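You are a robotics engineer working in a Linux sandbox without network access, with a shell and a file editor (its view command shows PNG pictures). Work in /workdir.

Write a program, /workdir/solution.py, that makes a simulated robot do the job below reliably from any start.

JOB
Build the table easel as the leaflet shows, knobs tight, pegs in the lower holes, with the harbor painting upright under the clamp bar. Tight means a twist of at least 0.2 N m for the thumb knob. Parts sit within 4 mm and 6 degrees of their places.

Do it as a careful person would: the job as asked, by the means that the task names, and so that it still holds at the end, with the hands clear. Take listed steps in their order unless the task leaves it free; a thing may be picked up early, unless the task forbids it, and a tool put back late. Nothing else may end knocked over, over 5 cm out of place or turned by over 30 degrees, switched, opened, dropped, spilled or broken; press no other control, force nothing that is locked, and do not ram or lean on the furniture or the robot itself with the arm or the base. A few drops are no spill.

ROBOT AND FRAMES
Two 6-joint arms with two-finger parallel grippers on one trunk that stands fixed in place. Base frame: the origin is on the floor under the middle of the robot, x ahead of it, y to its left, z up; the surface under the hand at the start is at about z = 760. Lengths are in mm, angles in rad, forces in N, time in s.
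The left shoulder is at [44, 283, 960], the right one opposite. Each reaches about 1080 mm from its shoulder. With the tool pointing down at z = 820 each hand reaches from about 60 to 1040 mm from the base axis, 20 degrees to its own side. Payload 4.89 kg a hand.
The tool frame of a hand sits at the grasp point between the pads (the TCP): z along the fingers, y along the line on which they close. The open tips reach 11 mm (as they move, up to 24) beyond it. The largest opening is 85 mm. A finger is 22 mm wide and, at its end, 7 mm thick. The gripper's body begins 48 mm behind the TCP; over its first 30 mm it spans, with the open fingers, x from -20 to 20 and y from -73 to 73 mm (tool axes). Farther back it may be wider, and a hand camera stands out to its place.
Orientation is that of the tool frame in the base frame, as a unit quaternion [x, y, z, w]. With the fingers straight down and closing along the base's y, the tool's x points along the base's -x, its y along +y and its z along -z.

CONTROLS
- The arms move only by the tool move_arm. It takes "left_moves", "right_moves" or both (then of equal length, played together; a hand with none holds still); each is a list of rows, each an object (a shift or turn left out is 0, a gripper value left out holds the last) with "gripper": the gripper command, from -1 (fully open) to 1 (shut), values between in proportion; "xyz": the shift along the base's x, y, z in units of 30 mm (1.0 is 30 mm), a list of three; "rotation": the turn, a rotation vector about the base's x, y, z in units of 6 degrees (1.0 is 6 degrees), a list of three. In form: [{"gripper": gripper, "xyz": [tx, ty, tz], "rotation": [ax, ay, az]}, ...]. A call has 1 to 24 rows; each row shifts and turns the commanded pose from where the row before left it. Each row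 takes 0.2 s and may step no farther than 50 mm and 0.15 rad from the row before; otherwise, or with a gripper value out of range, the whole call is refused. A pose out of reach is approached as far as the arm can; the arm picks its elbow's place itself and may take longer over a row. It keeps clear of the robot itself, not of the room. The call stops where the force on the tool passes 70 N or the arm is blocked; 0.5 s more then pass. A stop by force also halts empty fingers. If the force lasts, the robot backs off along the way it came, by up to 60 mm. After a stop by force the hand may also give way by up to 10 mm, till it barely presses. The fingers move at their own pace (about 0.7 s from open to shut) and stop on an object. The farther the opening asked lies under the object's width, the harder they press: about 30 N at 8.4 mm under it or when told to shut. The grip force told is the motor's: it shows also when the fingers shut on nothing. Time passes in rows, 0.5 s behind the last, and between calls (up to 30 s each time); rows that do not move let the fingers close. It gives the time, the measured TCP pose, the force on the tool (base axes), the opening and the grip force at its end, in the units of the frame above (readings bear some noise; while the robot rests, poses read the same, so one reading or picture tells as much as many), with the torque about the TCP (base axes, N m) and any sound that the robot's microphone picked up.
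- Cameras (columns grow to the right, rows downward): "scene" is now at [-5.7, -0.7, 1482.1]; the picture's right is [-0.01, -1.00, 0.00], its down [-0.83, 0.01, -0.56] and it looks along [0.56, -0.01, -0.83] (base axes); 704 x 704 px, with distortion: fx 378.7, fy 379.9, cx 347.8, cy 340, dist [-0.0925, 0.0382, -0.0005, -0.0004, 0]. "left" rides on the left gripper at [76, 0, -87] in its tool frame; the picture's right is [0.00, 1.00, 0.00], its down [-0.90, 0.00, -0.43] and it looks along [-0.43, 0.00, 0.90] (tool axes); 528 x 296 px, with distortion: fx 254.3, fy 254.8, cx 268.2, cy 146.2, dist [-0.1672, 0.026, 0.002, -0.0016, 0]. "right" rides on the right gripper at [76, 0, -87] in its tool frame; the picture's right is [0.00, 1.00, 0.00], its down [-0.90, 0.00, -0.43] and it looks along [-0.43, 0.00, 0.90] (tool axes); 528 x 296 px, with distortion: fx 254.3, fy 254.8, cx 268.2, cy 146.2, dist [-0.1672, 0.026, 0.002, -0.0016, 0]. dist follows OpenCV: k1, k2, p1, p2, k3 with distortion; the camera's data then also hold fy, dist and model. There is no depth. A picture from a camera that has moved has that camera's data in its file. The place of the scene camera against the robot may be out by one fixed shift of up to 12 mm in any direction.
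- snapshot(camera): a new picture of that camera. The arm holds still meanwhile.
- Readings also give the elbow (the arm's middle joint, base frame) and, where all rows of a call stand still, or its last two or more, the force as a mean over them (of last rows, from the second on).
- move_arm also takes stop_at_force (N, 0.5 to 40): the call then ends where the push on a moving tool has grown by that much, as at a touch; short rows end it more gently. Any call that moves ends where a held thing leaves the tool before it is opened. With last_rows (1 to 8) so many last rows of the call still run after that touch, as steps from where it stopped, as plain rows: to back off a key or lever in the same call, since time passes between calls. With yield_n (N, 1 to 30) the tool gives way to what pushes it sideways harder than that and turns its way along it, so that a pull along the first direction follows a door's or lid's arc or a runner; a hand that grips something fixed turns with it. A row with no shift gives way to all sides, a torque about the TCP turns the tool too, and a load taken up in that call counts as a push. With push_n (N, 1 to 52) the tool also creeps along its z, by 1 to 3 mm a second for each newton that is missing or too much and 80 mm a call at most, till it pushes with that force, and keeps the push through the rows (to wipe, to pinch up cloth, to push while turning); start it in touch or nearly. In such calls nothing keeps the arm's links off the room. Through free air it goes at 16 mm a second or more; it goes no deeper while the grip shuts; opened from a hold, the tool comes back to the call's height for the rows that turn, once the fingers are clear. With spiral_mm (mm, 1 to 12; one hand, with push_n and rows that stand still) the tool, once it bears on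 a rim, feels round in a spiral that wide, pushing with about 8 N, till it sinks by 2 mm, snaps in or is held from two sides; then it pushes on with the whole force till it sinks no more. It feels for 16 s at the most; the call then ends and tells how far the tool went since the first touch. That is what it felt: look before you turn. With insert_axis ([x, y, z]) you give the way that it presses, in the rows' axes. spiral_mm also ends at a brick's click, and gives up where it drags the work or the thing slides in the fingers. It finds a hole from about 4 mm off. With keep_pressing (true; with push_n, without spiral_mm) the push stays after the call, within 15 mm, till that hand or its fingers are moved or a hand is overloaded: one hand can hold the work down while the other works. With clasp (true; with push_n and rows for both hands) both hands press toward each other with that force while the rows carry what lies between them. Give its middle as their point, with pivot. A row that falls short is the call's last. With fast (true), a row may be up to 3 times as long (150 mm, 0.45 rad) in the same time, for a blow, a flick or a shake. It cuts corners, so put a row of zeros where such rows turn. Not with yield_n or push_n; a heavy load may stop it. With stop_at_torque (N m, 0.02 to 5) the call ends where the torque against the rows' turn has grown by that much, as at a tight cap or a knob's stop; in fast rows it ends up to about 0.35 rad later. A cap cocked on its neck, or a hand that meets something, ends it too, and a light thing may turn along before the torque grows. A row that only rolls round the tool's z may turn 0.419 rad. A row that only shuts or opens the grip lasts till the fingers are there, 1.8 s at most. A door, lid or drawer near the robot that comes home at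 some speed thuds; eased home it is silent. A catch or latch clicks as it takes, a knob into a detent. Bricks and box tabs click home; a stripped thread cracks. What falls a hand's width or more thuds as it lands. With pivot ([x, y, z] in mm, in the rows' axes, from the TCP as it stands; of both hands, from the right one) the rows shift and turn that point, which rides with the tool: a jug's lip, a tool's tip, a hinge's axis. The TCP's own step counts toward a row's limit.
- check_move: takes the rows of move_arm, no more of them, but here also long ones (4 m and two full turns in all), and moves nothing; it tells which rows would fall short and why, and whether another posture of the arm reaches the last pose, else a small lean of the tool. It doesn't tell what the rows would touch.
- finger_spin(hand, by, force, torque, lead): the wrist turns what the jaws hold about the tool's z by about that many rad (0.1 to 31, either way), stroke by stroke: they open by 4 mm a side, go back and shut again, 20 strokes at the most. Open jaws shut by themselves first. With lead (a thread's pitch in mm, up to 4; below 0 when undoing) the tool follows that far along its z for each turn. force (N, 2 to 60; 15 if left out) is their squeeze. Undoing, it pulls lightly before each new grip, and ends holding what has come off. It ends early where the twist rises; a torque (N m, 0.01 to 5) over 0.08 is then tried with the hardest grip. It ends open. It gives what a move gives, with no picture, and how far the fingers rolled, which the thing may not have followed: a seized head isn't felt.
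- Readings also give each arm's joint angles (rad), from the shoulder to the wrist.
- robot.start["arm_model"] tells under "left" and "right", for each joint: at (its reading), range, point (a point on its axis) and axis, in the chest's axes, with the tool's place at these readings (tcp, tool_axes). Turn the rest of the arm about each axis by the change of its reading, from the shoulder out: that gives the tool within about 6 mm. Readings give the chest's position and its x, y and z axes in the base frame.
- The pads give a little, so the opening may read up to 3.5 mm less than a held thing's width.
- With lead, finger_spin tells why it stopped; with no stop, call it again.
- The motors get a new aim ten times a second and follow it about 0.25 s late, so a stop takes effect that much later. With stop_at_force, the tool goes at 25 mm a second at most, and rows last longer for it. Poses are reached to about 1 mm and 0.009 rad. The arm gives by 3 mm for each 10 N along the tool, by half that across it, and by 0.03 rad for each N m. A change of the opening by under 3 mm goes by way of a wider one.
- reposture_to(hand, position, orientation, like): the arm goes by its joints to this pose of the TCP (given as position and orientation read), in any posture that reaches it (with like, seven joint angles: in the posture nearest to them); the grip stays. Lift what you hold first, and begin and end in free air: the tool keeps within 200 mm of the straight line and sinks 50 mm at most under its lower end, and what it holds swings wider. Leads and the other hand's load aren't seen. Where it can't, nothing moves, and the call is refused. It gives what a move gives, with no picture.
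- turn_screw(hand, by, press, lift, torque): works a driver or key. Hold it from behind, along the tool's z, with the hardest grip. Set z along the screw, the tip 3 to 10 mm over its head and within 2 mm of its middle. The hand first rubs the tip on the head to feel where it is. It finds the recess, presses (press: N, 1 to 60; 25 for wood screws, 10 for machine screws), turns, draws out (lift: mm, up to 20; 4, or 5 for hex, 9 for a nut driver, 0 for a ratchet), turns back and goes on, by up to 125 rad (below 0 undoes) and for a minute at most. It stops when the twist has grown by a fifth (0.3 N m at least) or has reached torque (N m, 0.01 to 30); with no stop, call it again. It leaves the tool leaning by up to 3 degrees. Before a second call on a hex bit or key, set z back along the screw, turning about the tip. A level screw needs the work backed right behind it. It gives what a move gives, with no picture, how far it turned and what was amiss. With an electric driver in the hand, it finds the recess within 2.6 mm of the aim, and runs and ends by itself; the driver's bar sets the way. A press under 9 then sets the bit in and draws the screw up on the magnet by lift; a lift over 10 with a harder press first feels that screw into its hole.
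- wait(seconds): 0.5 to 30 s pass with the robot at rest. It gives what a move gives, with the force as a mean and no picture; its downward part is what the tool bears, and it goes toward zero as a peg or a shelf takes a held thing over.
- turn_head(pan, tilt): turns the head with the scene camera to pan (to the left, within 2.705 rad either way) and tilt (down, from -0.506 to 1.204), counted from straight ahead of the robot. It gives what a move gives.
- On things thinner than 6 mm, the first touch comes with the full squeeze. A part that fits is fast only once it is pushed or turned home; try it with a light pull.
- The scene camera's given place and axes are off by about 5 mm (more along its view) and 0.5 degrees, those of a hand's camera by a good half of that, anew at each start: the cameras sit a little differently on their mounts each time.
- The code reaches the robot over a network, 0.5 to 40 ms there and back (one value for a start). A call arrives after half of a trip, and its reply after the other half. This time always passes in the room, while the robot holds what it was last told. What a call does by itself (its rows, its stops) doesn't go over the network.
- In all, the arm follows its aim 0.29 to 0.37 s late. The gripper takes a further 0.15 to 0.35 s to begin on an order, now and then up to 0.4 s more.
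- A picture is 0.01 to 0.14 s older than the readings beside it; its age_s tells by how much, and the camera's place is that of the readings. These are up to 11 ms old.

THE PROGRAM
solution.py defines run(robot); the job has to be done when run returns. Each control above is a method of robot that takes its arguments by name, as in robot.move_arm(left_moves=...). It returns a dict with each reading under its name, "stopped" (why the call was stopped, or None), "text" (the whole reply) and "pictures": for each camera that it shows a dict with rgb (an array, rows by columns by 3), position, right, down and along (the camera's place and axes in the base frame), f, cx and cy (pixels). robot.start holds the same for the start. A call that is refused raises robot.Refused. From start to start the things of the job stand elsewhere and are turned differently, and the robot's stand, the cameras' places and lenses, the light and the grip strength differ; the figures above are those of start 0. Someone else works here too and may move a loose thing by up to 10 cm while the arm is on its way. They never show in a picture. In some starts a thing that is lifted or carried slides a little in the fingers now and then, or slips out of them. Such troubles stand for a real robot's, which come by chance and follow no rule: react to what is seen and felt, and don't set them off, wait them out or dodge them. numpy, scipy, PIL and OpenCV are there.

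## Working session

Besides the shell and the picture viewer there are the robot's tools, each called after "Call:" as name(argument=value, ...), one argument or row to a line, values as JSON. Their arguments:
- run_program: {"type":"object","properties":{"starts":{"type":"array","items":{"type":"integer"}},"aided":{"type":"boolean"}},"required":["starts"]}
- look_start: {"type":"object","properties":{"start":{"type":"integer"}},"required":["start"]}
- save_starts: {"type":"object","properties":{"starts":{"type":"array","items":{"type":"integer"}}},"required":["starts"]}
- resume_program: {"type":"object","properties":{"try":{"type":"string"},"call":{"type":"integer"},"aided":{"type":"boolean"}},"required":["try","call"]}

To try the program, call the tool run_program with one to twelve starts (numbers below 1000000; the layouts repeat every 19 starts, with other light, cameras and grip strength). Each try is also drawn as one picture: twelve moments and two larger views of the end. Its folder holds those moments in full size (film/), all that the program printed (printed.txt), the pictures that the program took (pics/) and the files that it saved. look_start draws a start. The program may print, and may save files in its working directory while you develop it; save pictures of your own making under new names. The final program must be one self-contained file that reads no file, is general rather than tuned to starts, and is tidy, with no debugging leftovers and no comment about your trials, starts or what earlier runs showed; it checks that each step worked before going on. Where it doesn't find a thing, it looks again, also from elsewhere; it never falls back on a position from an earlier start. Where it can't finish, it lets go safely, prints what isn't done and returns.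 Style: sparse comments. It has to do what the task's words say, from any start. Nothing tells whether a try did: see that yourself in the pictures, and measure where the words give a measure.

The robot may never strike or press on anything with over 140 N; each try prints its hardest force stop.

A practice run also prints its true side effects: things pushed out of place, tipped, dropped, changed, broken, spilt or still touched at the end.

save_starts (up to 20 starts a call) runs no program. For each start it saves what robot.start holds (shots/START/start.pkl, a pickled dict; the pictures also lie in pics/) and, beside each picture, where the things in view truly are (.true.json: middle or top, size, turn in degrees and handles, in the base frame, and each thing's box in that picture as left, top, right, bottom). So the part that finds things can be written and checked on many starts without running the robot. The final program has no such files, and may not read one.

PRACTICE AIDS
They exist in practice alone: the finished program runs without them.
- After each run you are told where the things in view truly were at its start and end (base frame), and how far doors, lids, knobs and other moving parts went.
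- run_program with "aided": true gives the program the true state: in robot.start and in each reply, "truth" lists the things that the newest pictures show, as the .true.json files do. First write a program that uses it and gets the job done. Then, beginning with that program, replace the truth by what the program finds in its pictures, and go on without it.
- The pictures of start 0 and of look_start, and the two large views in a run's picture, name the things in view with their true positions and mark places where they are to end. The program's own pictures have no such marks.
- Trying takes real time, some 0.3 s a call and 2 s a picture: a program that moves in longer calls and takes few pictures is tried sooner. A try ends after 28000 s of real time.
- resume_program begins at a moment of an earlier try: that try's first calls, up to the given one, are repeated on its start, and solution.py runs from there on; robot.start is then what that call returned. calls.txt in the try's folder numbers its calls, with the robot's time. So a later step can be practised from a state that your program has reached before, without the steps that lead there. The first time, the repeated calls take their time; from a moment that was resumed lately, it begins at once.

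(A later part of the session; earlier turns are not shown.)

```bash
cd /workdir; cat dev/p4_shape.py
```

```text
# ---------------------------------------------------------------- shapes of the parts

CORNER, ROUND, RIM, LINE = range(4)
POST_X, POST_LENGTH, PEG_HOLE, STUD_X = 45.0, 240.0, 66.0, 105.0
BASE_HEIGHT, STUD_HEIGHT, FLANGE, SOCKET_DEPTH = 20.0, 19.0, 12.0, 36.0
LEDGE_AT, PAINTING_AT, CLAMP_AT, TOP_DEPTH = 73.5, 89.0, 191.0, 14.0
SCOOP_BITE, SCOOP_OPENING = 6.0, 16.0
MOUTH = pose((0, 6.6, 52.0), turn(X, -12))
Grasp = collections.namedtuple("Grasp", "T width cost scoop", defaults=[0.0, None])


class Shape:
    """A part as boxes, with points along the edges that show in a picture and points on its faces."""

    def __init__(self, colour, spacing=5.0, filling=None, proof=0.42):
        self.colour, self.spacing, self.filling, self.proof = colour, spacing, filling or colour, proof
        self.solid, self.opaque = Boxes(), Boxes()
        self.records, self.grasps = [], []

    def edge(self, a, b, first, second, kind=CORNER, widths=(99, 99), colour=None, frame=np.eye(4), spacing=None):
        a, b = np.asarray(a, float), np.asarray(b, float)
        length = np.linalg.norm(b - a)
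        count = max(1, round(length / (spacing or self.spacing)))
        R = frame[:3, :3]
        for s in (np.arange(count) + 0.5) / count:
            self.records.append([*apply(frame, a + (b - a) * s), *R @ unit(b - a), *R @ first, *R @ second, *widths,
                                 length / count, kind, list(COLOURS).index(colour or self.colour)])

    def block(self, x, y, z, frame=np.eye(4), along=(0, 1, 2), colour=None):
        spans, E = np.array([x, y, z], float), np.eye(3)
        self.solid += box(x, y, z, frame)
        self.opaque += box(x, y, z, frame).grown(-0.3)
        for k in range(3):
            i, j = (k + 1) % 3, (k + 2) % 3
            for si, sj in itertools.product((0, 1), repeat=2):
                corner = spans[i, si] * E[i] + spans[j, sj] * E[j]
                if k in along:
                    self.edge(corner + spans[k, 0] * E[k], corner + spans[k, 1] * E[k], (2 * si - 1) * E[i],
                              (2 * sj - 1) * E[j], widths=np.ptp(spans, axis=1)[[j, i]], colour=colour, frame=frame,
                              spacing=min(self.spacing, np.ptp(spans[k]) / 4))

    def rod(self, frame, radius, span, caps=(0, 1), colour=None):
        """A cylinder along the frame's z."""
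        self.solid += box((-radius, radius), (-radius, radius), span, frame)
        for a, b in ((0.9, 0.4), (0.68, 0.68), (0.4, 0.9)):
            self.opaque += box((-a * radius, a * radius), (-b * radius, b * radius), span, frame).grown(-0.3)
        spokes = [turn(Z, angle) @ X for angle in range(0, 390, 15)]
        for before, spoke, after in zip(spokes, spokes[1:], spokes[2:]):
            self.edge(spoke * radius + (span[0] + 1) * Z, spoke * radius + (span[1] - 1) * Z, unit(before + spoke),
                      unit(spoke + after), ROUND, colour=colour, frame=frame, spacing=2.5)
            for end in caps:
                self.edge(spoke * radius + span[end] * Z, after * radius + span[end] * Z, (2 * end - 1) * Z,
                          unit(spoke + after), widths=(2 * radius, np.ptp(span)), colour=colour, frame=frame)

    def opening(self, frame, outline, kind=RIM):
        """A hole's outline, counter-clockwise in the frame's x and y, on a face whose normal is the frame's z."""
        points = [vec(x, y, 0) for x, y in outline]
        for a, b in zip(points, points[1:] + points[:1]):
            self.edge(a, b, Z, cross(Z, unit(b - a)), kind, frame=frame, spacing=3.0 if kind == RIM else 6.0)

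    def holds(self, centres, across, towards, width, depths, tilts=(0,), cost=0.0):
        """Adds grasps: depth is how far the pads pass the centre; tilts, the best first, are about the closing line."""
        for centre, toward, depth, tilt, side in itertools.product(centres, towards, depths, tilts, (1, -1)):
            z = turn(across, tilt) @ toward
            bite = (depth - 11 * abs(np.sin(np.radians(tilt)))) / np.cos(np.radians(tilt))
            T = pose(centre + z * (bite - tip_reach(width)), axes(side * across, z))
            lever = np.linalg.norm(centre - np.mean(centres, 0))
            self.grasps.append(Grasp(T, width, cost + lever / 40 + abs(tilt - tilts[0]) / 30 + (max(depths) - depth) / 3))

    def finish(self, attitudes, axis=Z, fold=1):
        """attitudes are the ways it may lie, the usual one first; it looks the same fold times about the axis."""
        self.symmetries = [pose(rotation=turn(axis, 360 * k / fold)) for k in range(fold)]
        self.grasps.sort(key=lambda grasp: grasp.cost)
        data = np.array(self.records)
        step = 0.4 * (data[:, 6:9] - data[:, 9:12])
        merged = self.opaque.grown(0.3).contains(data[:, :3] + step) | self.opaque.grown(0.3).contains(data[:, :3] - step)
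        data = data[~merged | (data[:, 15] != CORNER)]
        self.points, self.tangents, self.first, self.second = np.split(data[:, :12], 4, axis=1)
        self.widths, self.lengths, self.kinds, self.colours = data[:, 12:14], *data[:, 14:].T
        corners = self.solid.corners()
        self.low, self.high = corners.min(0), corners.max(0)
        self.middle = (self.low + self.high) / 2
        self.attitudes = attitudes
        return self


def rectangle(width, depth):
    return [(-width / 2, -depth / 2), (width / 2, -depth / 2), (width / 2, depth / 2), (-width / 2, depth / 2)]


def circle(radius, count=12):
    return [(radius * np.cos(a), radius * np.sin(a)) for a in np.arange(count) * 2 * np.pi / count]


def facing(position, normal):
    return pose(position, axes(np.roll(np.abs(normal), 2), normal))


def rolled(rolls, headings=(0, 180), first=np.eye(3)):
    return [turn(Z, yaw) @ turn(X, roll) @ first for roll in rolls for yaw in headings]


def mortises(shape, frame, size):
    for side in (-1, 1):
        shape.opening(frame @ pose((side * POST_X, 0, 0)), rectangle(*size))


def along_x(places, y, z):
    return [vec(x, y, z) for x in places]


def make_base():
    shape = Shape("wood", 7)
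    shape.block((-130, 130), (-85, 85), (-BASE_HEIGHT, 0))
    for side in (-1, 1):
        shape.rod(pose((side * STUD_X, 0, 0)), 2.9, (0, STUD_HEIGHT), caps=(1,), colour="any")
    arc = [(90 + 11.3 * np.cos(a), 11.3 * np.sin(a)) for a in np.linspace(-np.pi / 2, np.pi / 2, 7)]
    shape.opening(pose((0, -58, 0)), arc + [(-x, -y) for x, y in arc], LINE)
    shape.holds([apply(MOUTH, -12 * Z)], MOUTH[:3, 1], [-MOUTH[:3, 2]], 30, [18])
    return shape.finish(rolled([0]))


def make_rail():
    shape = Shape("wood")
    shape.block((-124, 124), (-20, 20), (0, FLANGE))
    shape.block((-66, 66), (-15, 15), (-43, 0), MOUTH)
    mortises(shape, MOUTH, (23.0, 15.0))
    for side in (-1, 1):
        shape.opening(pose((side * STUD_X, 0, FLANGE)), circle(3.4))
    shape.holds(apply(MOUTH, along_x((0, -20, 20), 0, -12)), MOUTH[:3, 1], [-MOUTH[:3, 2]], 30, [14], (0, -20, 20))
    shape.holds(along_x((-85, 85), 0, 6), Z, [Y, -Y], 12, [6], cost=2)
    return shape.finish(rolled([0, 20, -20, 90, -90]))


def make_post():
    shape = Shape("wood")
    shape.block((-11, 11), (-7, 7), (2.5, POST_LENGTH - 2.5), along=(2,))
    shape.block((-9.3, 9.3), (-5.3, 5.3), (0, POST_LENGTH), along=(0, 1))
    for height, side in itertools.product((PEG_HOLE, PEG_HOLE + 22), (-1, 1)):
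        shape.opening(facing((0, 7 * side, height), Y * side), circle(4.15))
    places, tilts = [vec(0, 0, z) for z in range(60, 230, 20)], (-30, -15, 0, -45, 30)
    shape.holds(places, X, [Y], 22, [10, 5], tilts)
    shape.holds(places, Y, [-X], 14, [9], tilts, cost=1)
    return shape.finish(rolled(range(0, 180, 30), first=axes(-Z, X)), Z, 2)


def make_ledge():
    shape = Shape("wood")
    shape.block((-95, 95), (-29.5, 15.5), (0, 15.5))
    shape.block((-95, 95), (-29.5, -21), (14.5, 23))
    mortises(shape, pose((0, 0, 15.5)), (23.5, 15.2))
    mortises(shape, pose(rotation=turn(X, 180)), (23.5, 15.2))
    shape.holds(along_x((0, -40, 40, -78, 78), -7, 8), Y, [-Z, Z], 45, [11, 6], (0, -20, 20, -30, 30, -40, 40))
    shape.holds(along_x((0, -75, 75), -15, 11.5), Z, [Y], 23, [4], cost=3)
    return shape.finish(rolled(range(0, 360, 30)))


def make_clamp():
    shape = Shape("walnut")
    shape.block((-72, 72), (-25.5, 15.3), (0, 14))
    shape.block((-72, 72), (-25.5, -18.5), (-6, 1))
    mortises(shape, pose((0, 0, 14)), (23.5, 15.2))
    mortises(shape, pose(rotation=turn(X, 180)), (23.5, 15.2))
    shape.holds(along_x((0, -12, 12, -55, 55), -5.1, 7), Y, [-Z, Z], 40.8, [9, 5, 2], (0, -15, 15, -35, 35))
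    shape.holds(along_x((0, -55, 55), -15, 4), Z, [Y, -Y], 20, [7], cost=3)
    return shape.finish(rolled(range(0, 360, 30)))


def make_top():
    shape = Shape("wood")
    shape.block((-68, 68), (-14, 14), (0, 22))
    mortises(shape, pose(rotation=turn(X, 180)), (23.0, 15.0))
    shape.holds(along_x((0, -20, 20, -45, 45), 0, 11), Y, [-Z, Z], 28, [8, 3], (0, -20, 20))
    shape.holds(along_x((0, -15, 15, -50, 50), 0, 11), Z, [Y], 22, [9], (0, -25, 25), cost=2)
    return shape.finish(rolled(range(0, 360, 30), [0]), Z, 2)


def make_peg():
    shape, frame = Shape("walnut"), facing((0, 0, 0), Y)
    shape.rod(frame, 7.5, (-18, 0))
    shape.rod(frame, 3.85, (0, 24), caps=(1,))
    shape.holds([vec(0, -13, 0)], X, [-Z], 15, [5.8, 4.5, 3.2], (22, 15, 30, 38, 45))
    shape.holds([vec(0, 18, 0)], X, [-Z, -Y], 7.7, [5], cost=3)
    return shape.finish(rolled([0], first=turn(Z, 90)) + rolled([90], [0]), Y, 24)


def make_knob():
    shape = Shape("black")
    shape.rod(np.eye(4), 13.0, (9.5, 21))
    shape.rod(np.eye(4), 6.8, (0, 6.5), caps=(0,))
    shape.opaque += box((-7, 7), (-7, 7), (7, 10))
    shape.opening(pose(rotation=turn(X, 180)), circle(2.9))
    shape.holds([vec(0, 0, 15)], Y, [-Z], 26, [6, 3])
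    shape.holds([vec(0, 0, 3)], Y, [Z], 13.6, [2.5], cost=3)
    shape.holds([vec(0, 0, -5.5)], Y, [X], 13.6, [7], cost=3)
    attitudes = rolled([0, 180], [0]) + rolled([85], range(0, 360, 45)) + rolled([25, 155], range(0, 360, 90))
    return shape.finish(attitudes, Z, 24)


def make_painting():
    shape = Shape("white", filling="paint")
    shape.block((-76, 76), (-51, 51), (0, 4))
    shape.opening(pose((0, 0, 4)), rectangle(142, 92), LINE)
    shape.holds(along_x((0, -8, 8), 44, 2), Z, [-Y], 4, [8])
    edges = [(X, 76), (-X, 76), (Y, 51), (-Y, 51)]
    for (out, far), along, pitch, side in itertools.product(edges, (0, -25, 25), (34, 39), (1, -1)):
        edge = pose(far * out + along * np.cross(Z, out), axes(Z, -out))
        tool = pose((0, 0, SCOOP_BITE - tip_reach(4)), turn(Z, 90 - 90 * side))
        scoop = edge @ pose(rotation=turn(X, pitch)) @ shifted(tool, SCOOP_OPENING / 2 * Y)
        shape.grasps.append(Grasp(edge @ shifted(tool, 2 * Y), 4, 1 + abs(along) / 25 + (pitch - 34) / 5, scoop))
    return shape.finish(rolled([0], [0]))


def make_board():
    shape = Shape("grey", 8, proof=0.3)
    shape.block((-140, 140), (-117.5, 117.5), (0, 8))
    return shape.finish(rolled([0], [0]))


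def make_leaflet():
    shape = Shape("white", 10)
    shape.block((-210, 210), (0, 1), (0, 297), pose((0, 0, 6), turn(X, -27)))
    shape.solid += box((-210, 210), (135, 195), (0, 265))
    return shape.finish([np.eye(3)])


def rests(places):
    return sum((box((x - 5, x + 5), (y - half, y + half), (8, 16)) for x, y, half in places), Boxes())


BASE, RAIL, POST, LEDGE, CLAMP, TOP = make_base(), make_rail(), make_post(), make_ledge(), make_clamp(), make_top()
PEG, KNOB, PAINTING, BOARD, LEAFLET = make_peg(), make_knob(), make_painting(), make_board(), make_leaflet()
KNOB_BOARD_RESTS = rests([(x, y, 14) for x in (-111, 16) for y in (-35, -98)] + [(97, 80, 4), (97, 20, 4)])
POST_BOARD_RESTS = rests([(x, y, 14) for x in (-82, 82) for y in (-93, -39)] + [(-70, 22, 20), (70, 22, 20)])
```

```bash
cd /workdir; cat dev/p5_fit.py
```

```text
# ---------------------------------------------------------------- fitting a shape to pictures

CHANNELS = np.array([[0.3, 0.5, 0.2], [2.0, -2.0, 0.0], [0.0, -1.6, 1.6]], np.float32).T


def edge_evidence(part, T, view, reach):
    """Looks across each visible edge point for steps in colour; offsets are in pixels, outward."""
    shape, eye = part.shape, apply(inv(T), view.eye)
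    sight = eye - shape.points
    distance = np.linalg.norm(sight, axis=1)
    sight /= distance[:, None]
    pixel = distance / view.K[0, 0]
    turned = np.column_stack([(sight * shape.first).sum(1), (sight * shape.second).sum(1)])
    outline = (turned[:, 0] > 0) != (turned[:, 1] > 0)
    crease = (turned * shape.widths > 4 * pixel[:, None]).all(1)
    across = np.cross(shape.tangents, sight)
    seen = np.select([shape.kinds == CORNER, shape.kinds == ROUND], [outline | crease, outline], turned[:, 0] > 0.3)
    i = np.flatnonzero(seen & (np.linalg.norm(across, axis=1) > 0.4))
    i = i[view.inside(view.project(apply(T, shape.points[i])), 5)]
    i = i[~shape.opaque.hides(eye, shape.points[i] + 0.3 * (shape.first[i] + shape.second[i]))]
    i = i[~(view.blockers + view.others(part)).hides(view.eye, apply(T, shape.points[i] + 2.5 * sight[i]))]
    if len(i) < 3:
        return None
    points, pixel, kinds = shape.points[i], pixel[i], shape.kinds[i]
    across = across[i] / np.linalg.norm(across[i], axis=1)[:, None]
    outward = shape.second[i] + shape.first[i] * (kinds < RIM)[:, None]
    across *= np.sign((across * outward).sum(1))[:, None]
    along = shape.tangents[i] * np.minimum(shape.lengths[i] / 3, 2 * pixel)[:, None]
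    uv, uv_out, uv_on = view.project(apply(T, np.stack([points, points + across * pixel[:, None], points + along])))
    offsets = np.arange(-reach - 2.5, reach + 2.6, 0.5)
    line = uv[:, None] + (uv_out - uv)[:, None] * offsets[:, None]
    profile = sum(view.sample(view.rgb, line + k * (uv_on - uv)[:, None]) for k in (-1, 0, 1)) @ CHANNELS / 3
    like = np.zeros(line.shape[:2], np.float32)
    for colour in np.unique(shape.colours[i]):
        these = shape.colours[i] == colour
        like[these] = view.sample(view.likeness(list(COLOURS)[int(colour)]), line[these])
    change = profile[:, 4:] - profile[:, :-4]
    slope = np.linalg.norm(change, axis=2) / (profile[:, :, 0].mean(1, keepdims=True) + 10)
    before, here, after = slope[:, 2:-4], slope[:, 3:-3], slope[:, 4:-2]
    at = offsets[5:-5] + 0.25 * (before - after) / np.minimum(before + after - 2 * here, -1e-6)
    strength = ((here >= before) & (here > after)) * here ** 2 / (here ** 2 + 0.12 ** 2)
    within, beyond = 0.1 + 0.9 * like[:, :-10], like[:, 10:]
    role = np.where(kinds == CORNER, np.where(outline[i], ROUND, CORNER), kinds)[:, None]
    strength *= np.select([role == ROUND, role == RIM, role == CORNER],
                          [within * (1 - 0.3 * beyond), within * np.where(change[:, 3:-3, 0] < 0, 1, 0.5),
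                           0.8 * within * beyond], 0.8)
    behind = view.others(part, shape.colour).hides(view.eye, apply(T, points + 2 * across - 150 * sight[i]))
    telling = np.where(role[:, 0] == ROUND, 1 - 0.75 * behind, role[:, 0] != CORNER)
    return points, across, pixel, np.clip(at, -reach - 1, reach + 1), strength, role[:, 0], shape.lengths[i] / pixel, telling


class Fit:
    """A part's pose as found in pictures, with how well they bear it out."""

    def __init__(self, part, start, views, spread, reaches=(8, 4, 2.5), about=None):
        """spread is the doubt in start, in mm along and degrees about the axes of a frame on the part."""
        self.T, self.proof = start, part.shape.proof
        self.support = self.weakest = self.merit = self.length = 0.0
        prior = np.diag(1 / np.r_[spread[:3], np.radians(spread[3:])] ** 2)
        about = pose(part.shape.middle) if about is None else about
        for reach in reaches:
            found = [e for e in (edge_evidence(part, self.T, view, reach) for view in views) if e]
            if not found:
                return
            points, across, pixel, at, strength, role, lengths, telling = map(np.concatenate, zip(*found))
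            pull = across @ about[:3, :3]
            levers = np.hstack([pull, np.cross(apply(inv(about), points), pull)]) / pixel[:, None]
            moved = inv(start @ about) @ self.T @ about
            moved, step = np.r_[moved[:3, 3], rotvec(moved[:3, :3])], np.zeros(6)
            trust = np.minimum(lengths / 4, 1) * np.choose(role.astype(int), [0.4, 1, 1.5, 0.7])
            for blur in np.geomspace(reach / 1.8, max(0.7, reach / 5), 7):
                near = strength * np.exp(-0.5 * ((at - (levers @ step)[:, None]) / blur) ** 2)
                total = near.sum(1) + 1e-9
                weights = trust * total / (total + 0.2) / max(1.0, blur) ** 2
                step = np.linalg.solve(levers.T @ (levers * weights[:, None]) + prior,
                                       levers.T @ (weights * (near * at).sum(1) / total) - prior @ moved)
            self.T = self.T @ about @ small(step) @ inv(about)
        slop = np.maximum(1.0, 0.6 / pixel)[:, None]
        match = (strength * np.exp(-0.5 * ((at - (levers @ step)[:, None]) / slop) ** 2)).max(1)
        lengths = lengths * telling
        self.length = lengths.sum()
        self.support = match @ lengths / max(self.length, 1e-6)
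        self.merit = (match - 0.3) @ (lengths * np.where(role >= RIM, 2, 1))
        shares = across ** 4 * lengths[:, None]
        self.weakest = ((match @ shares + 10 * self.support) / (shares.sum(0) + 10)).min()

    @property
    def good(self):
        return self.length > 30 and self.support > self.proof and self.weakest > 0.7 * self.proof

    @property
    def refuted(self):
        return self.length > 60 and min(self.support, 1.7 * self.weakest) < 0.7 * self.proof


def colour_map(part, views, grid):
    """How far the views agree that the points of the grid have the part's colour, leaving out what is known."""
    total = weights = np.zeros(grid.shape[:2])
    for view in views:
        uv = view.project(grid)
        weight = view.sample(view.uncovered(part), uv) * 250 ** 2 / ((grid - view.eye) ** 2).sum(-1)
        total, weights = total + weight * view.sample(view.likeness(part.shape.filling), uv), weights + weight
    return (total / (weights + 0.05)).astype(np.float32) ** 2


def blobs(evidence, grid, length, width, count):
    """The best places and headings for a rectangle of this size that is filled inside and empty around."""
    step = grid[1, 0, 0] - grid[0, 0, 0]
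    half = int(length / 2 / step) + 8
    i, j = np.mgrid[-half:half + 1, -half:half + 1] * step
    best, yaws = np.full(evidence.shape, -1.0), np.zeros(evidence.shape)
    for yaw in np.arange(0, 180, 4 if length > 60 else 20):
        c, s = np.cos(np.radians(yaw)), np.sin(np.radians(yaw))
        u, v = np.abs(c * i + s * j) - length / 2, np.abs(c * j - s * i) - width / 2
        zones = (u < -1) & (v < -1), (u < 0) & (v > 2) & (v < 9), (v < 0) & (u > 1) & (u < 10)
        kernel = sum(share * zone / zone.sum() for share, zone in zip((1, -0.5, -0.5), zones))
        score = cv2.filter2D(evidence, -1, kernel.astype(np.float32), borderType=cv2.BORDER_CONSTANT)
        yaws[score > best] = yaw
        best = np.maximum(best, score)
    found = []
    for _ in range(count):
        at = np.unravel_index(best.argmax(), best.shape)
        if best[at] < max([0.15] + [0.6 * score for score, _, _ in found]):
            break
        found.append((best[at], grid[at], yaws[at]))
        best[np.linalg.norm(grid - grid[at], axis=-1) < max(20, width)] = -1
    return found


def nearest_views(views, point, count):
    seeing = [v for v in views if v.inside(v.project(point), -40)]
    return sorted(seeing, key=lambda v: np.linalg.norm(v.eye - point) + 200 * (not v.inside(v.project(point))))[:count]


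def lying(shape, middle, rotation):
    return pose(middle - rotation @ shape.middle, rotation)


def right_way_up(T, views):
    """The painting's pose, turned so that its sea, the bluest band of the picture, is at the bottom."""
    band, blueness = level_grid((-60, 60), (16, 32), 4, 3.0), 0.0
    turned = T @ pose(rotation=turn(Z, 180))
    for view in nearest_views(views, T[:3, 3], 4):
        red, blue, _ = view.tones()
        spots = [view.project(apply(frame, band)) for frame in (T, turned)]
        seen = view.sample(view.unblocked(), spots[0]) * view.sample(view.unblocked(), spots[1])
        blueness += (seen * (view.sample(blue - red, spots[0]) - view.sample(blue - red, spots[1]))).sum()
    return turned if blueness > 0 else T


def identify(part, middles, yaw, views):
    """The best fit among all the ways in which the part may lie at about this place."""
    shape, views, loose = part.shape, nearest_views(views, middles[0], 6), (10, 10, 10, 12, 12, 12)

    def attempt(middle, yaw, attitude, reaches):
        return Fit(part, lying(shape, middle, turn(Z, yaw) @ attitude), views, loose, reaches)

    rough = max((attempt(middle, yaw, shape.attitudes[0], (10, 5, 3)) for middle in middles), key=lambda f: f.merit)
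    middle, yaw = apply(rough.T, shape.middle), heading(rough.T[:3, :3] @ shape.attitudes[0].T @ X)
    fits = sorted((attempt(middle, yaw, attitude, (6, 3)) for attitude in shape.attitudes), key=lambda f: -f.merit)
    return max((Fit(part, fit.T, views, loose, (4, 2.5)) for fit in fits[:4]), key=lambda f: f.merit)


def search(part, views, x, y, lifts=(2, 14)):
    """The part's best fit in this stretch of the table, apart from the things that are known; else None."""
    shape = part.shape
    length, width, height = np.abs(shape.attitudes[0]) @ (shape.high - shape.low)
    grid = level_grid(x, y, TABLE + np.mean(lifts) + min(height, 24) / 2, 2.0)
    best, best_worth = None, 0.0
    for score, place, yaw in blobs(colour_map(part, views, grid), grid, length, width, 3):
        fit = identify(part, [vec(*place[:2], TABLE + lift + height / 2) for lift in lifts], yaw, views)
        if fit.good and fit.merit * score > best_worth:
            best, best_worth = fit, fit.merit * score
    if best and shape is PAINTING:
        best.T = right_way_up(best.T, views)
    return best


def find_leaflet(view):
    """The standing sheet, by its outline in the scene picture."""
    slope = turn(X, -27)
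    across, up = np.linspace(-195, 195, 16), np.linspace(15, 282, 10)
    outline = [(u, v, 0, out) for u in across for v, out in ((0, -1), (297, 1))]
    outline += [(u, v, out, 0) for v in up for u, out in ((-210, -1), (210, 1))]
    inner, outer = (np.array([slope @ vec(u + k * du, 0, v + k * dv) for u, v, du, dv in outline]) for k in (-6, 6))
    places = level_grid((600, 1150), (-350, 350), TABLE + 6, 6.0).reshape(-1, 1, 3)
    light, best = np.log(cv2.GaussianBlur(view.rgb[..., 1], (0, 0), 1.0) + 4), (0.0, None)
    for yaw in range(-102, -77, 4):
        a, b = (view.project(places + points @ turn(Z, yaw).T) for points in (inner, outer))
        step = np.clip(view.sample(light, a) - view.sample(light, b), -0.3, 0.3)
        scores = (np.maximum(step, -0.5 * step) * view.sample(view.likeness("white"), a)).mean(1)
        if scores.max() > best[0]:
            best = scores.max(), pose(places[scores.argmax(), 0] - 6 * Z, turn(Z, yaw))
    return best[1] if best[0] > 0.08 else None
```

```bash
cd /workdir; cat dev/p6_arm.py dev/p7_cell.py
```

```text
# ---------------------------------------------------------------- arms

class Arm:
    def __init__(self, cell, name):
        self.cell, self.name = cell, name
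        self.side = 1 if name == "left" else -1
        self.chain = Chain(cell.robot.start["arm_model"][name], np.array(cell.reading["chest position"]))
        self.link_solids = self.chain.solids()
        self.camera = Camera()
        self.aim = self.tool
        self.held, self.grip, self.held_width = None, np.eye(4), 0.0

    def read(self, what):
        return np.array(self.cell.reading[f"{self.name}_{what}"], float)

    @property
    def other(self):
        return self.cell.arms["right" if self.name == "left" else "left"]

    @property
    def tool(self):
        return pose(self.read("position"), Rotation.from_quat(self.read("orientation")).as_matrix())

    @property
    def width(self):
        return int(np.clip(np.round(self.read("width")), 0, 85))

    @property
    def joints(self):
        return self.read("joint angles")[Chain.MOVING]

    def links(self, q):
        frames = self.chain.links(q)
        return [solid.at(frames[i]) for i, solid in self.link_solids]

    def solid(self):
        return sum(self.links(self.joints), hand_solid(self.width).at(self.tool))

    def solid_at(self, tool):
        q = self.chain.solve(tool)
        return sum([] if q is None else self.links(q), hand_solid(self.width).at(tool))

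    def surroundings(self, without=(), other_arm=True):
        things = self.cell.obstacles(without=(self.held, *without))
        return things + self.other.solid().grown(14) if other_arm else things

    def clearance(self, tool, things, width=None, q=None, load=None):
        """The least gap between the arm at this pose and the given things; very negative when out of reach."""
        q = self.chain.solve(tool) if q is None else q
        if self.chain.margin(q) < 0.04:
            return -100.0
        upper, fore, *wrist = self.links(q)
        hand = hand_solid(self.width if width is None else width).at(tool)
        if load is not None:
            hand += load.at(tool)
        return min(hand.distance(things), sum(wrist, fore).distance(things) - 8, 3 * hand.distance(fore + upper) - 12)

    def slack(self, tool, things, width):
        """Like clearance, but the pads may come four times as near."""
        q = self.chain.solve(tool)
        if self.chain.margin(q) < 0.12:
            return -100.0
        upper, fore, *wrist = self.links(q)
        return min(hand_slack(tool, things, width), sum(wrist, fore).distance(things) - 10,
                   HOUSING.at(tool).distance(fore + upper) - 12)

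    def load(self):
        return self.held.solid().at(inv(self.tool)) if self.held else None

    def command(self, rows, **options):
        stopped = self.cell.call("move_arm", **{self.name + "_moves": rows}, **options)["stopped"]
        if stopped or gap(self.aim, self.tool)[0] > 8:
            self.aim = self.tool
        self.confirm_hold()
        return stopped

    def play(self, poses, **options):
        """Runs through the poses; gives the reason if it was stopped."""
        for first in range(0, len(poses), 24):
            rows = []
            for T in poses[first:first + 24]:
                rows.append({"xyz": ((T[:3, 3] - self.aim[:3, 3]) / 30).tolist(),
                             "rotation": (np.degrees(rotvec(T[:3, :3] @ self.aim[:3, :3].T)) / 6).tolist()})
                self.aim = T
            stopped = self.command(rows, **options)
            if stopped:
                return stopped
        return None

    def trim(self):
        """Takes in half of the arm's present error; all of it would set the sticking joints hunting."""
        self.aim = between(self.aim, self.tool, 0.5)

    def glide(self, goal, step=20.0, **options):
        self.trim()
        return self.play(straight(self.aim, goal, step), **options)

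    def slide(self, shift, step=20.0, **options):
        return self.play(straight(self.aim, shifted(self.aim, shift), step), **options)

    def settle(self, goal, point=None, within=0.5):
        """Goes to the goal and works off what the point that rides with the tool is then out by."""
        point = goal[:3, 3] if point is None else point
        self.trim()
        self.play(straight(self.aim, goal, 10.0) + [goal])
        for _ in range(3):
            miss = point - apply(self.tool @ inv(goal), point)
            if np.linalg.norm(miss) < within:
                break
            self.play([shifted(self.aim, 0.7 * miss)] * 2)

    def open_to(self, width):
        self.command([{"gripper": float(np.clip((42.5 - width) / 43.2, -1, 1)) if width < 85 else -1.0}])

    def shut(self):
        self.command([{"gripper": 1.0}])
        return float(self.read("width"))

    def confirm_hold(self):
        if self.held and self.read("width") < self.held_width - min(3.0, 0.6 * self.held_width):
            part, self.held = self.held, None
            part.lost = True
            raise Trouble(f"the {part.name} slipped out of the fingers")

    def leg(self, start, goal, free):
        """Poses along a line, with the wrist turning the way that its joints allow; None if it is not free."""
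        qa, qb = self.chain.solve(start), self.chain.solve(goal)
        if qa is None or qb is None:
            return None
        count = int(max(2, gap(start, goal)[0] / 28, np.abs(qb - qa)[3:].sum() / 0.11)) + 1
        poses = [None] * count
        for i in sorted(range(count), key=lambda i: (i % 4 != 2, i)):
            s = (i + 1) / count
            blend = qa + (qb - qa) * s
            T = pose(start[:3, 3] + (goal[:3, 3] - start[:3, 3]) * s, self.chain.forward(blend)[:3, :3])
            q = self.chain.solve(T)
            if q is None or np.abs(q - blend).max() > 1.0 or not free(T, q):
                return None
            poses[i] = T
        return poses[:-1] + [goal]

    def detours(self, start, goal):
        yield []
        top = max(start[2, 3], goal[2, 3])
        for rise, back in [(0, 0), (50, 0), (0, 90), (120, 0), (60, 90), (200, 0), (130, 130), (280, 50)]:
            ends = [pose(vec(T[0, 3] - back, T[1, 3], top + rise), T[:3, :3]) for T in (start, goal)]
            yield ends
            yield ends[:1]
            yield ends[1:]
        random = np.random.default_rng(0)
        for _ in range(120):
            outs = [shifted(T, random.uniform(0, 110) * -T[:3, 2] + random.uniform(0, 120) * Z) for T in (start, goal)]
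            middle = pose(random.uniform([420, -250, 930], [680, 250, 1180]) + 200 * self.side * Y,
                          turn(Z, random.uniform(-90, 90)) @ DOWN)
            yield outs if random.random() < 0.3 else [outs[0], middle, outs[1]]

    def route(self, goal):
        things, load, start = self.surroundings(), self.load(), self.tool
        ends = [(T[:3, 3], self.clearance(T, things, load=load)) for T in (start, goal)]
        if ends[1][1] < 0:
            return None

        def free(T, q=None):
            margin = min(max(room, -4) - 1 + 0.1 * np.linalg.norm(T[:3, 3] - end) for end, room in ends)
            return self.clearance(T, things, q=q, load=load) >= min(16.0, margin)

        for detour in self.detours(start, goal):
            if not all(free(T) for T in detour):
                continue
            legs = []
            for a, b in zip([start] + detour, detour + [goal]):
                if max(gap(a, b)) > 0.01:
                    legs.append(self.leg(a, b, free))
                    if legs[-1] is None:
                        break
            else:
                return legs
        return None

    def travel_to_any(self, goals):
        """Goes to the first of the goals to which there is a free way; tells whether there was one."""
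        for goal in goals[:8]:
            legs = self.route(goal)
            if legs is not None:
                self.follow(legs, goal)
                return True
        return False

    def travel(self, goal):
        if not self.travel_to_any([goal]):
            raise Trouble(f"the {self.name} hand has no free way")

    def follow(self, legs, goal):
        self.trim()
        poses = [self.aim]
        for leg in legs:
            for i, T in enumerate(leg):
                poses += straight(poses[-1], T, 15.0 if i in (0, len(leg) - 1) else 45.0)
            poses.append(poses[-1])
        stopped = self.play(poses[1:])
        off, tilt = gap(self.tool, goal)
        if stopped or off > 8 or tilt > 3:
            self.cell.call("wait", seconds=1.0)
            self.confirm_hold()
            raise Trouble(f"the {self.name} hand did not arrive ({stopped or 'it fell short'})")

    def park(self):
        """Makes way for the other arm; with a load it stays over the table."""
        if self.held:
            spots = [apply(self.cell.leaflet.T, (-self.side * aside, -190, up)) for aside in (400, 320) for up in (200, 280)]
            goals = [pose(spot, turn(Z, yaw) @ self.tool[:3, :3]) for spot in spots for yaw in (0, 35 * self.side)]
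        else:
            goals = [pose((420, 420 * self.side, 1010), DOWN)]
        if max(gap(self.tool, goals[0])) > 10 and not self.travel_to_any(goals):
            raise Trouble(f"the {self.name} hand cannot make way")


def hand_slack(tool, things, width):
    return min(4 * pads(round(width)).at(tool).distance(things, 5), (linkage(round(width)) + HOUSING).at(tool).distance(things, 20))


def backed(tool, distance):
    return shifted(tool, -distance * tool[:3, 2])


def between(A, B, share):
    twist = Rotation.from_rotvec(rotvec(B[:3, :3] @ A[:3, :3].T) * share).as_matrix()
    return pose(A[:3, 3] + (B[:3, 3] - A[:3, 3]) * share, twist @ A[:3, :3])


def straight(start, goal, step):
    distance, degrees = gap(start, goal)
    count = int(max(distance / step, degrees / min(8.0, 0.4 * step))) + 1
    return [between(start, goal, (i + 1) / count) for i in range(count)]


def looking_at(target, yaw, tilt, distance):
    """The tool pose whose camera looks at the target, leaning from the vertical toward the heading yaw."""
    rotation = turn(Z, yaw) @ turn(Y, CAMERA_PITCH - tilt) @ DOWN
    return pose(target - rotation @ (MOUNT[:3, 2] * distance + CAMERA_AT), rotation)


# ---------------------------------------------------------------- what is known of the table

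# Survey targets (ahead of the leaflet's foot, to the hand's side) with the camera's heading, lean and distance.
SURVEY = [(-150, 130, 0, 10, 340), (-150, 400, 0, 10, 340), (-190, 440, -90, 25, 290), (-200, 480, 0, 55, 260),
          (-190, 440, 90, 35, 270), (-220, 130, 55, 35, 300)]
RESTING = (3, 3, 2, 3, 3, 3)


class Part:
    def __init__(self, name, shape):
        self.name, self.shape, self.T = name, shape, None
        self.carried, self.placed, self.lost = [], False, False

    @property
    def middle(self):
        return apply(self.T, self.shape.middle)

    def family(self):
        return [self] + [member for part in self.carried for member in part.family()]

    def solid(self):
        return sum((part.shape.solid.at(part.T) for part in self.family()), Boxes())

    def points_near(self, focus, radius):
        shape = self.shape
        points = apply(self.T, shape.points + 0.8 * (shape.first + shape.second))
        distances = np.linalg.norm(points - focus, axis=1)
        points = points[distances <= max(radius, np.sort(distances)[30])]
        return points[np.linspace(0, len(points) - 1, 45).astype(int)]

    def move(self, T):
        """Sets the pose, and takes along what is mounted on the part."""
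        change = T @ inv(self.T)
        for part in self.family():
            part.T = rigid(change @ part.T)


def level(T, shape, height):
    """The pose of a shape that lies flat at this height, with its front toward the robot."""
    yaw = (heading(T[:3, 0]) + 180) % 180 - 180
    return pose(vec(*apply(T, shape.middle)[:2], height), turn(Z, yaw))


class Cell:
    def __init__(self, robot):
        self.robot, self.reading = robot, robot.start
        self.arms = {name: Arm(self, name) for name in ("left", "right")}
        self.leaflet, self.fixtures = Part("leaflet", LEAFLET), Boxes()
        self.unknown = box((380, 1500), (-1000, 1000), (TABLE, TABLE + 70))
        self.base, self.rail, self.ledge = Part("base", BASE), Part("socket rail", RAIL), Part("ledge", LEDGE)
        self.clamp, self.top = Part("clamp bar", CLAMP), Part("top rail", TOP)
        self.painting = Part("painting", PAINTING)
        self.posts, self.pegs, self.knobs = ([Part(name, shape) for _ in range(2)] for name, shape in (
            ("post", POST), ("peg", PEG), ("knob", KNOB)))
        self.parts = [self.base, self.rail, self.ledge, *self.posts, self.top, self.clamp, self.painting,
                      *self.pegs, *self.knobs]

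    def call(self, name, **arguments):
        reply = getattr(self.robot, name)(**arguments)
        if "left_position" in reply:
            self.reading = reply
        for arm in self.arms.values():
            if arm.held:
                arm.held.move(arm.tool @ arm.grip)
        return reply

    def obstacles(self, without=(), table=True):
        things = self.unknown + self.fixtures
        if table:
            things += box((380, 1500), (-1000, 1000), (TABLE - 100, TABLE))
        if self.leaflet.T is not None:
            surroundings = (box((-900, 900), (55, 700), (0, 28)) + box((-900, 900), (190, 700), (0, 400))
                            + box((830, 1000), (-900, 700), (-300, 900)))
            things += (LEAFLET.solid.grown(4) + surroundings).at(self.leaflet.T)
        return sum((part.shape.solid.at(part.T) for part in self.known(without)), things)

    def known(self, without=()):
        left_out = [member for part in self.parts if part.lost or part in without for member in part.family()]
        return [part for part in self.parts if part.T is not None and part not in left_out]

    def things(self):
        return {part: part.shape.opaque.at(part.T) for part in self.known()}

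    def snap(self, *arms):
        self.call("wait", seconds=0.5)
        views = []
        for arm in self.arms.values():
            arm.confirm_hold()
        for arm in arms:
            picture = self.call("snapshot", camera=arm.name)["pictures"][arm.name]
            blockers = (pads(arm.width) + linkage(arm.width)).at(arm.tool).grown(1.2) + arm.other.solid().grown(2)
            views.append(View(picture, arm.camera, blockers, self.things()))
        return views

    def find_leaflet(self):
        for pan, tilt in ((0.0, 0.8), (0.3, 0.7), (-0.3, 0.7)):
            self.call("turn_head", pan=pan, tilt=tilt)
            view = View(self.call("snapshot", camera="scene")["pictures"]["scene"], Camera(), Boxes(), {})
            learn_cloth([view])
            self.leaflet.T = find_leaflet(view)
            if self.leaflet.T is not None:
                return view
        raise Trouble("the leaflet that marks the workplace was not found")

    def sweep(self, arm, swing=0):
        """Pictures of this arm's half of the table."""
        views = []
        for ahead, aside, yaw, tilt, distance in SURVEY:
            target = apply(self.leaflet.T, (-aside * arm.side, ahead + swing, 0))
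            if arm.travel_to_any([looking_at(target, swing - yaw * arm.side, tilt, distance)]):
                views += self.snap(arm)
        arm.park()
        return views

    def search_table(self, part, views):
        x, y = self.leaflet.T[:2, 3]
        return search(part, views, (x - 430, x + 130), (y - 760, y + 760))

    def survey(self):
        for arm in self.arms.values():
            arm.open_to(85)
            arm.park()
        scene, views = self.find_leaflet(), []
        for arm in self.arms.values():
            own = []
            for swing in (0, 25, -25):
                own += self.sweep(arm, swing)
                learn_cloth(own)
                if calibrate(own):
                    break
            views += own
        self.leaflet.T = Fit(self.leaflet, self.leaflet.T, views + [scene], (15, 15, 1, 1, 0.5, 2), (14, 8, 4)).T
        boards, found = [Part("board", BOARD) for _ in range(2)], {}
        for part in self.parts + boards:
            for swing in (30, -30, None):
                for view in views:
                    view.things.update(found)
                fit = self.search_table(part, views)
                log("search", part.name, fit and vec(fit.support, fit.weakest, *apply(fit.T, part.shape.middle)))
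                if fit or swing is None:
                    break
                views += [view for arm in self.arms.values() for view in self.sweep(arm, swing)]
            if not fit:
                raise Trouble(f"the {part.name} was not found")
            part.T = level(fit.T, BOARD, TABLE) if part.shape is BOARD else fit.T
            found[part] = part.shape.opaque.at(part.T)
        boards.sort(key=lambda board: np.linalg.norm(board.middle - self.painting.middle))
        for board, rests in zip(boards, (KNOB_BOARD_RESTS, POST_BOARD_RESTS)):
            self.fixtures += (BOARD.solid + rests).at(board.T)
        self.unknown = Boxes()

    def viewpoints(self, arm, parts, focus, distance, radius, unlike=(), avoid=Boxes(), hidden=Boxes()):
        """Tool poses for pictures of the parts near the focus, best first, from other sides than the eyes given."""
        groups = [part.points_near(focus, radius) for part in parts]
        points, firsts = np.vstack(groups), np.cumsum([0] + [len(group) for group in groups[:-1]])
        things, hiding = arm.surroundings() + avoid.grown(14), sum(self.things().values(), arm.other.solid() + hidden)
        goals, counts, angles, efforts = [], [], [], []
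        for yaw, tilt, farther in itertools.product(range(-180, 180, 20), (15, 35, 52, 68), (1.0, 1.3, 1.7)):
            goal = looking_at(focus, yaw, tilt, distance * farther)
            q = arm.chain.solve(goal)
            if arm.chain.margin(q) < 0.15 or arm.clearance(goal, things, 85, q) < 18:
                continue
            camera = goal @ MOUNT
            local = apply(inv(camera), points)
            seen = (np.abs(local[:, :2]) < local[:, 2:] * (1.1, 0.56)).all(1)
            seen &= ~(hiding + (pads(85) + linkage(85)).at(goal)).hides(camera[:3, 3], points)
            goals.append(goal)
            counts.append(np.add.reduceat(seen.astype(float), firsts))
            angles.append(min([angle_between(focus - eye, camera[:3, 2]) for eye in unlike] + [55]) / 55)
            efforts.append(np.abs(q - arm.joints).sum() / 25 + 0.6 * (farther - 1) + 0.2 * (tilt > 60)
                           + 0.15 * (abs(yaw) > 110 and tilt > 20))
        if not goals:
            return []
        shares = (np.array(counts) / np.maximum(np.max(counts, 0), 1)).mean(1)
        return [goals[i] for i in np.argsort(efforts - shares * (0.6 + np.array(angles)))]

    def look(self, arm, parts, focus, distance, radius, count=2):
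        views = []
        if arm.width < 80:
            arm.open_to(85)
        for _ in range(count):
            if arm.travel_to_any(self.viewpoints(arm, parts, focus, distance, radius, [view.eye for view in views])):
                views += self.snap(arm)
        return views

    def track(self, part, views, spread=RESTING, about=None):
        """Follows a small shift of the part; tells whether it is still about where it was."""
        fit = Fit(part, part.T, views, spread, (10, 5, 2.5), about)
        log("track", part.name, fit, part.T)
        if fit.good:
            part.move(fit.T)
        return fit.good

    def free_arm(self, point):
        return max((arm for arm in self.arms.values() if not arm.held), key=lambda arm: arm.side * point[1])

    def refind(self, part):
        """Looks for a part that has been moved or has fallen: first nearby, then all over the table."""
        part.lost = True
        place = vec(*part.middle[:2], TABLE + 15)
        part.move(lying(part.shape, place, part.shape.attitudes[0]))
        arm, views = self.free_arm(place), []
        arm.other.park()
        for stage in range(3):
            if stage == 0:
                views += self.look(arm, [part], place, 320, 200, 4)
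            else:
                views += [v for a in self.arms.values() if not a.held for v in self.sweep(a, 30 * (stage - 1))]
            fit = self.search_table(part, views) if stage else search(
                part, views, place[0] + vec(-260, 260), place[1] + vec(-260, 260))
            log("refind", part.name, fit, part.T)
            if fit:
                part.lost = False
                return part.move(fit.T)
        raise Trouble(f"the {part.name} is not to be found")

    def inspect(self, part):
        """Takes a close look at a loose part."""
        size = (part.shape.high - part.shape.low).max()
        for _ in range(3):
            if part.lost:
                self.refind(part)
            arm = self.free_arm(part.middle)
            arm.other.park()
            views = self.look(arm, [part], part.middle, 165 + size / 5, size, 3 if part.shape is KNOB else 2)
            if part.shape is KNOB:
                fit = identify(part, [part.middle], 0, views)
                log("identify", part.name, fit, part.T)
                if fit.good:
                    part.move(fit.T)
                    return views
            elif self.track(part, views):
                return views
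            part.lost = True
        raise Trouble(f"the {part.name} is not clearly to be seen")
```

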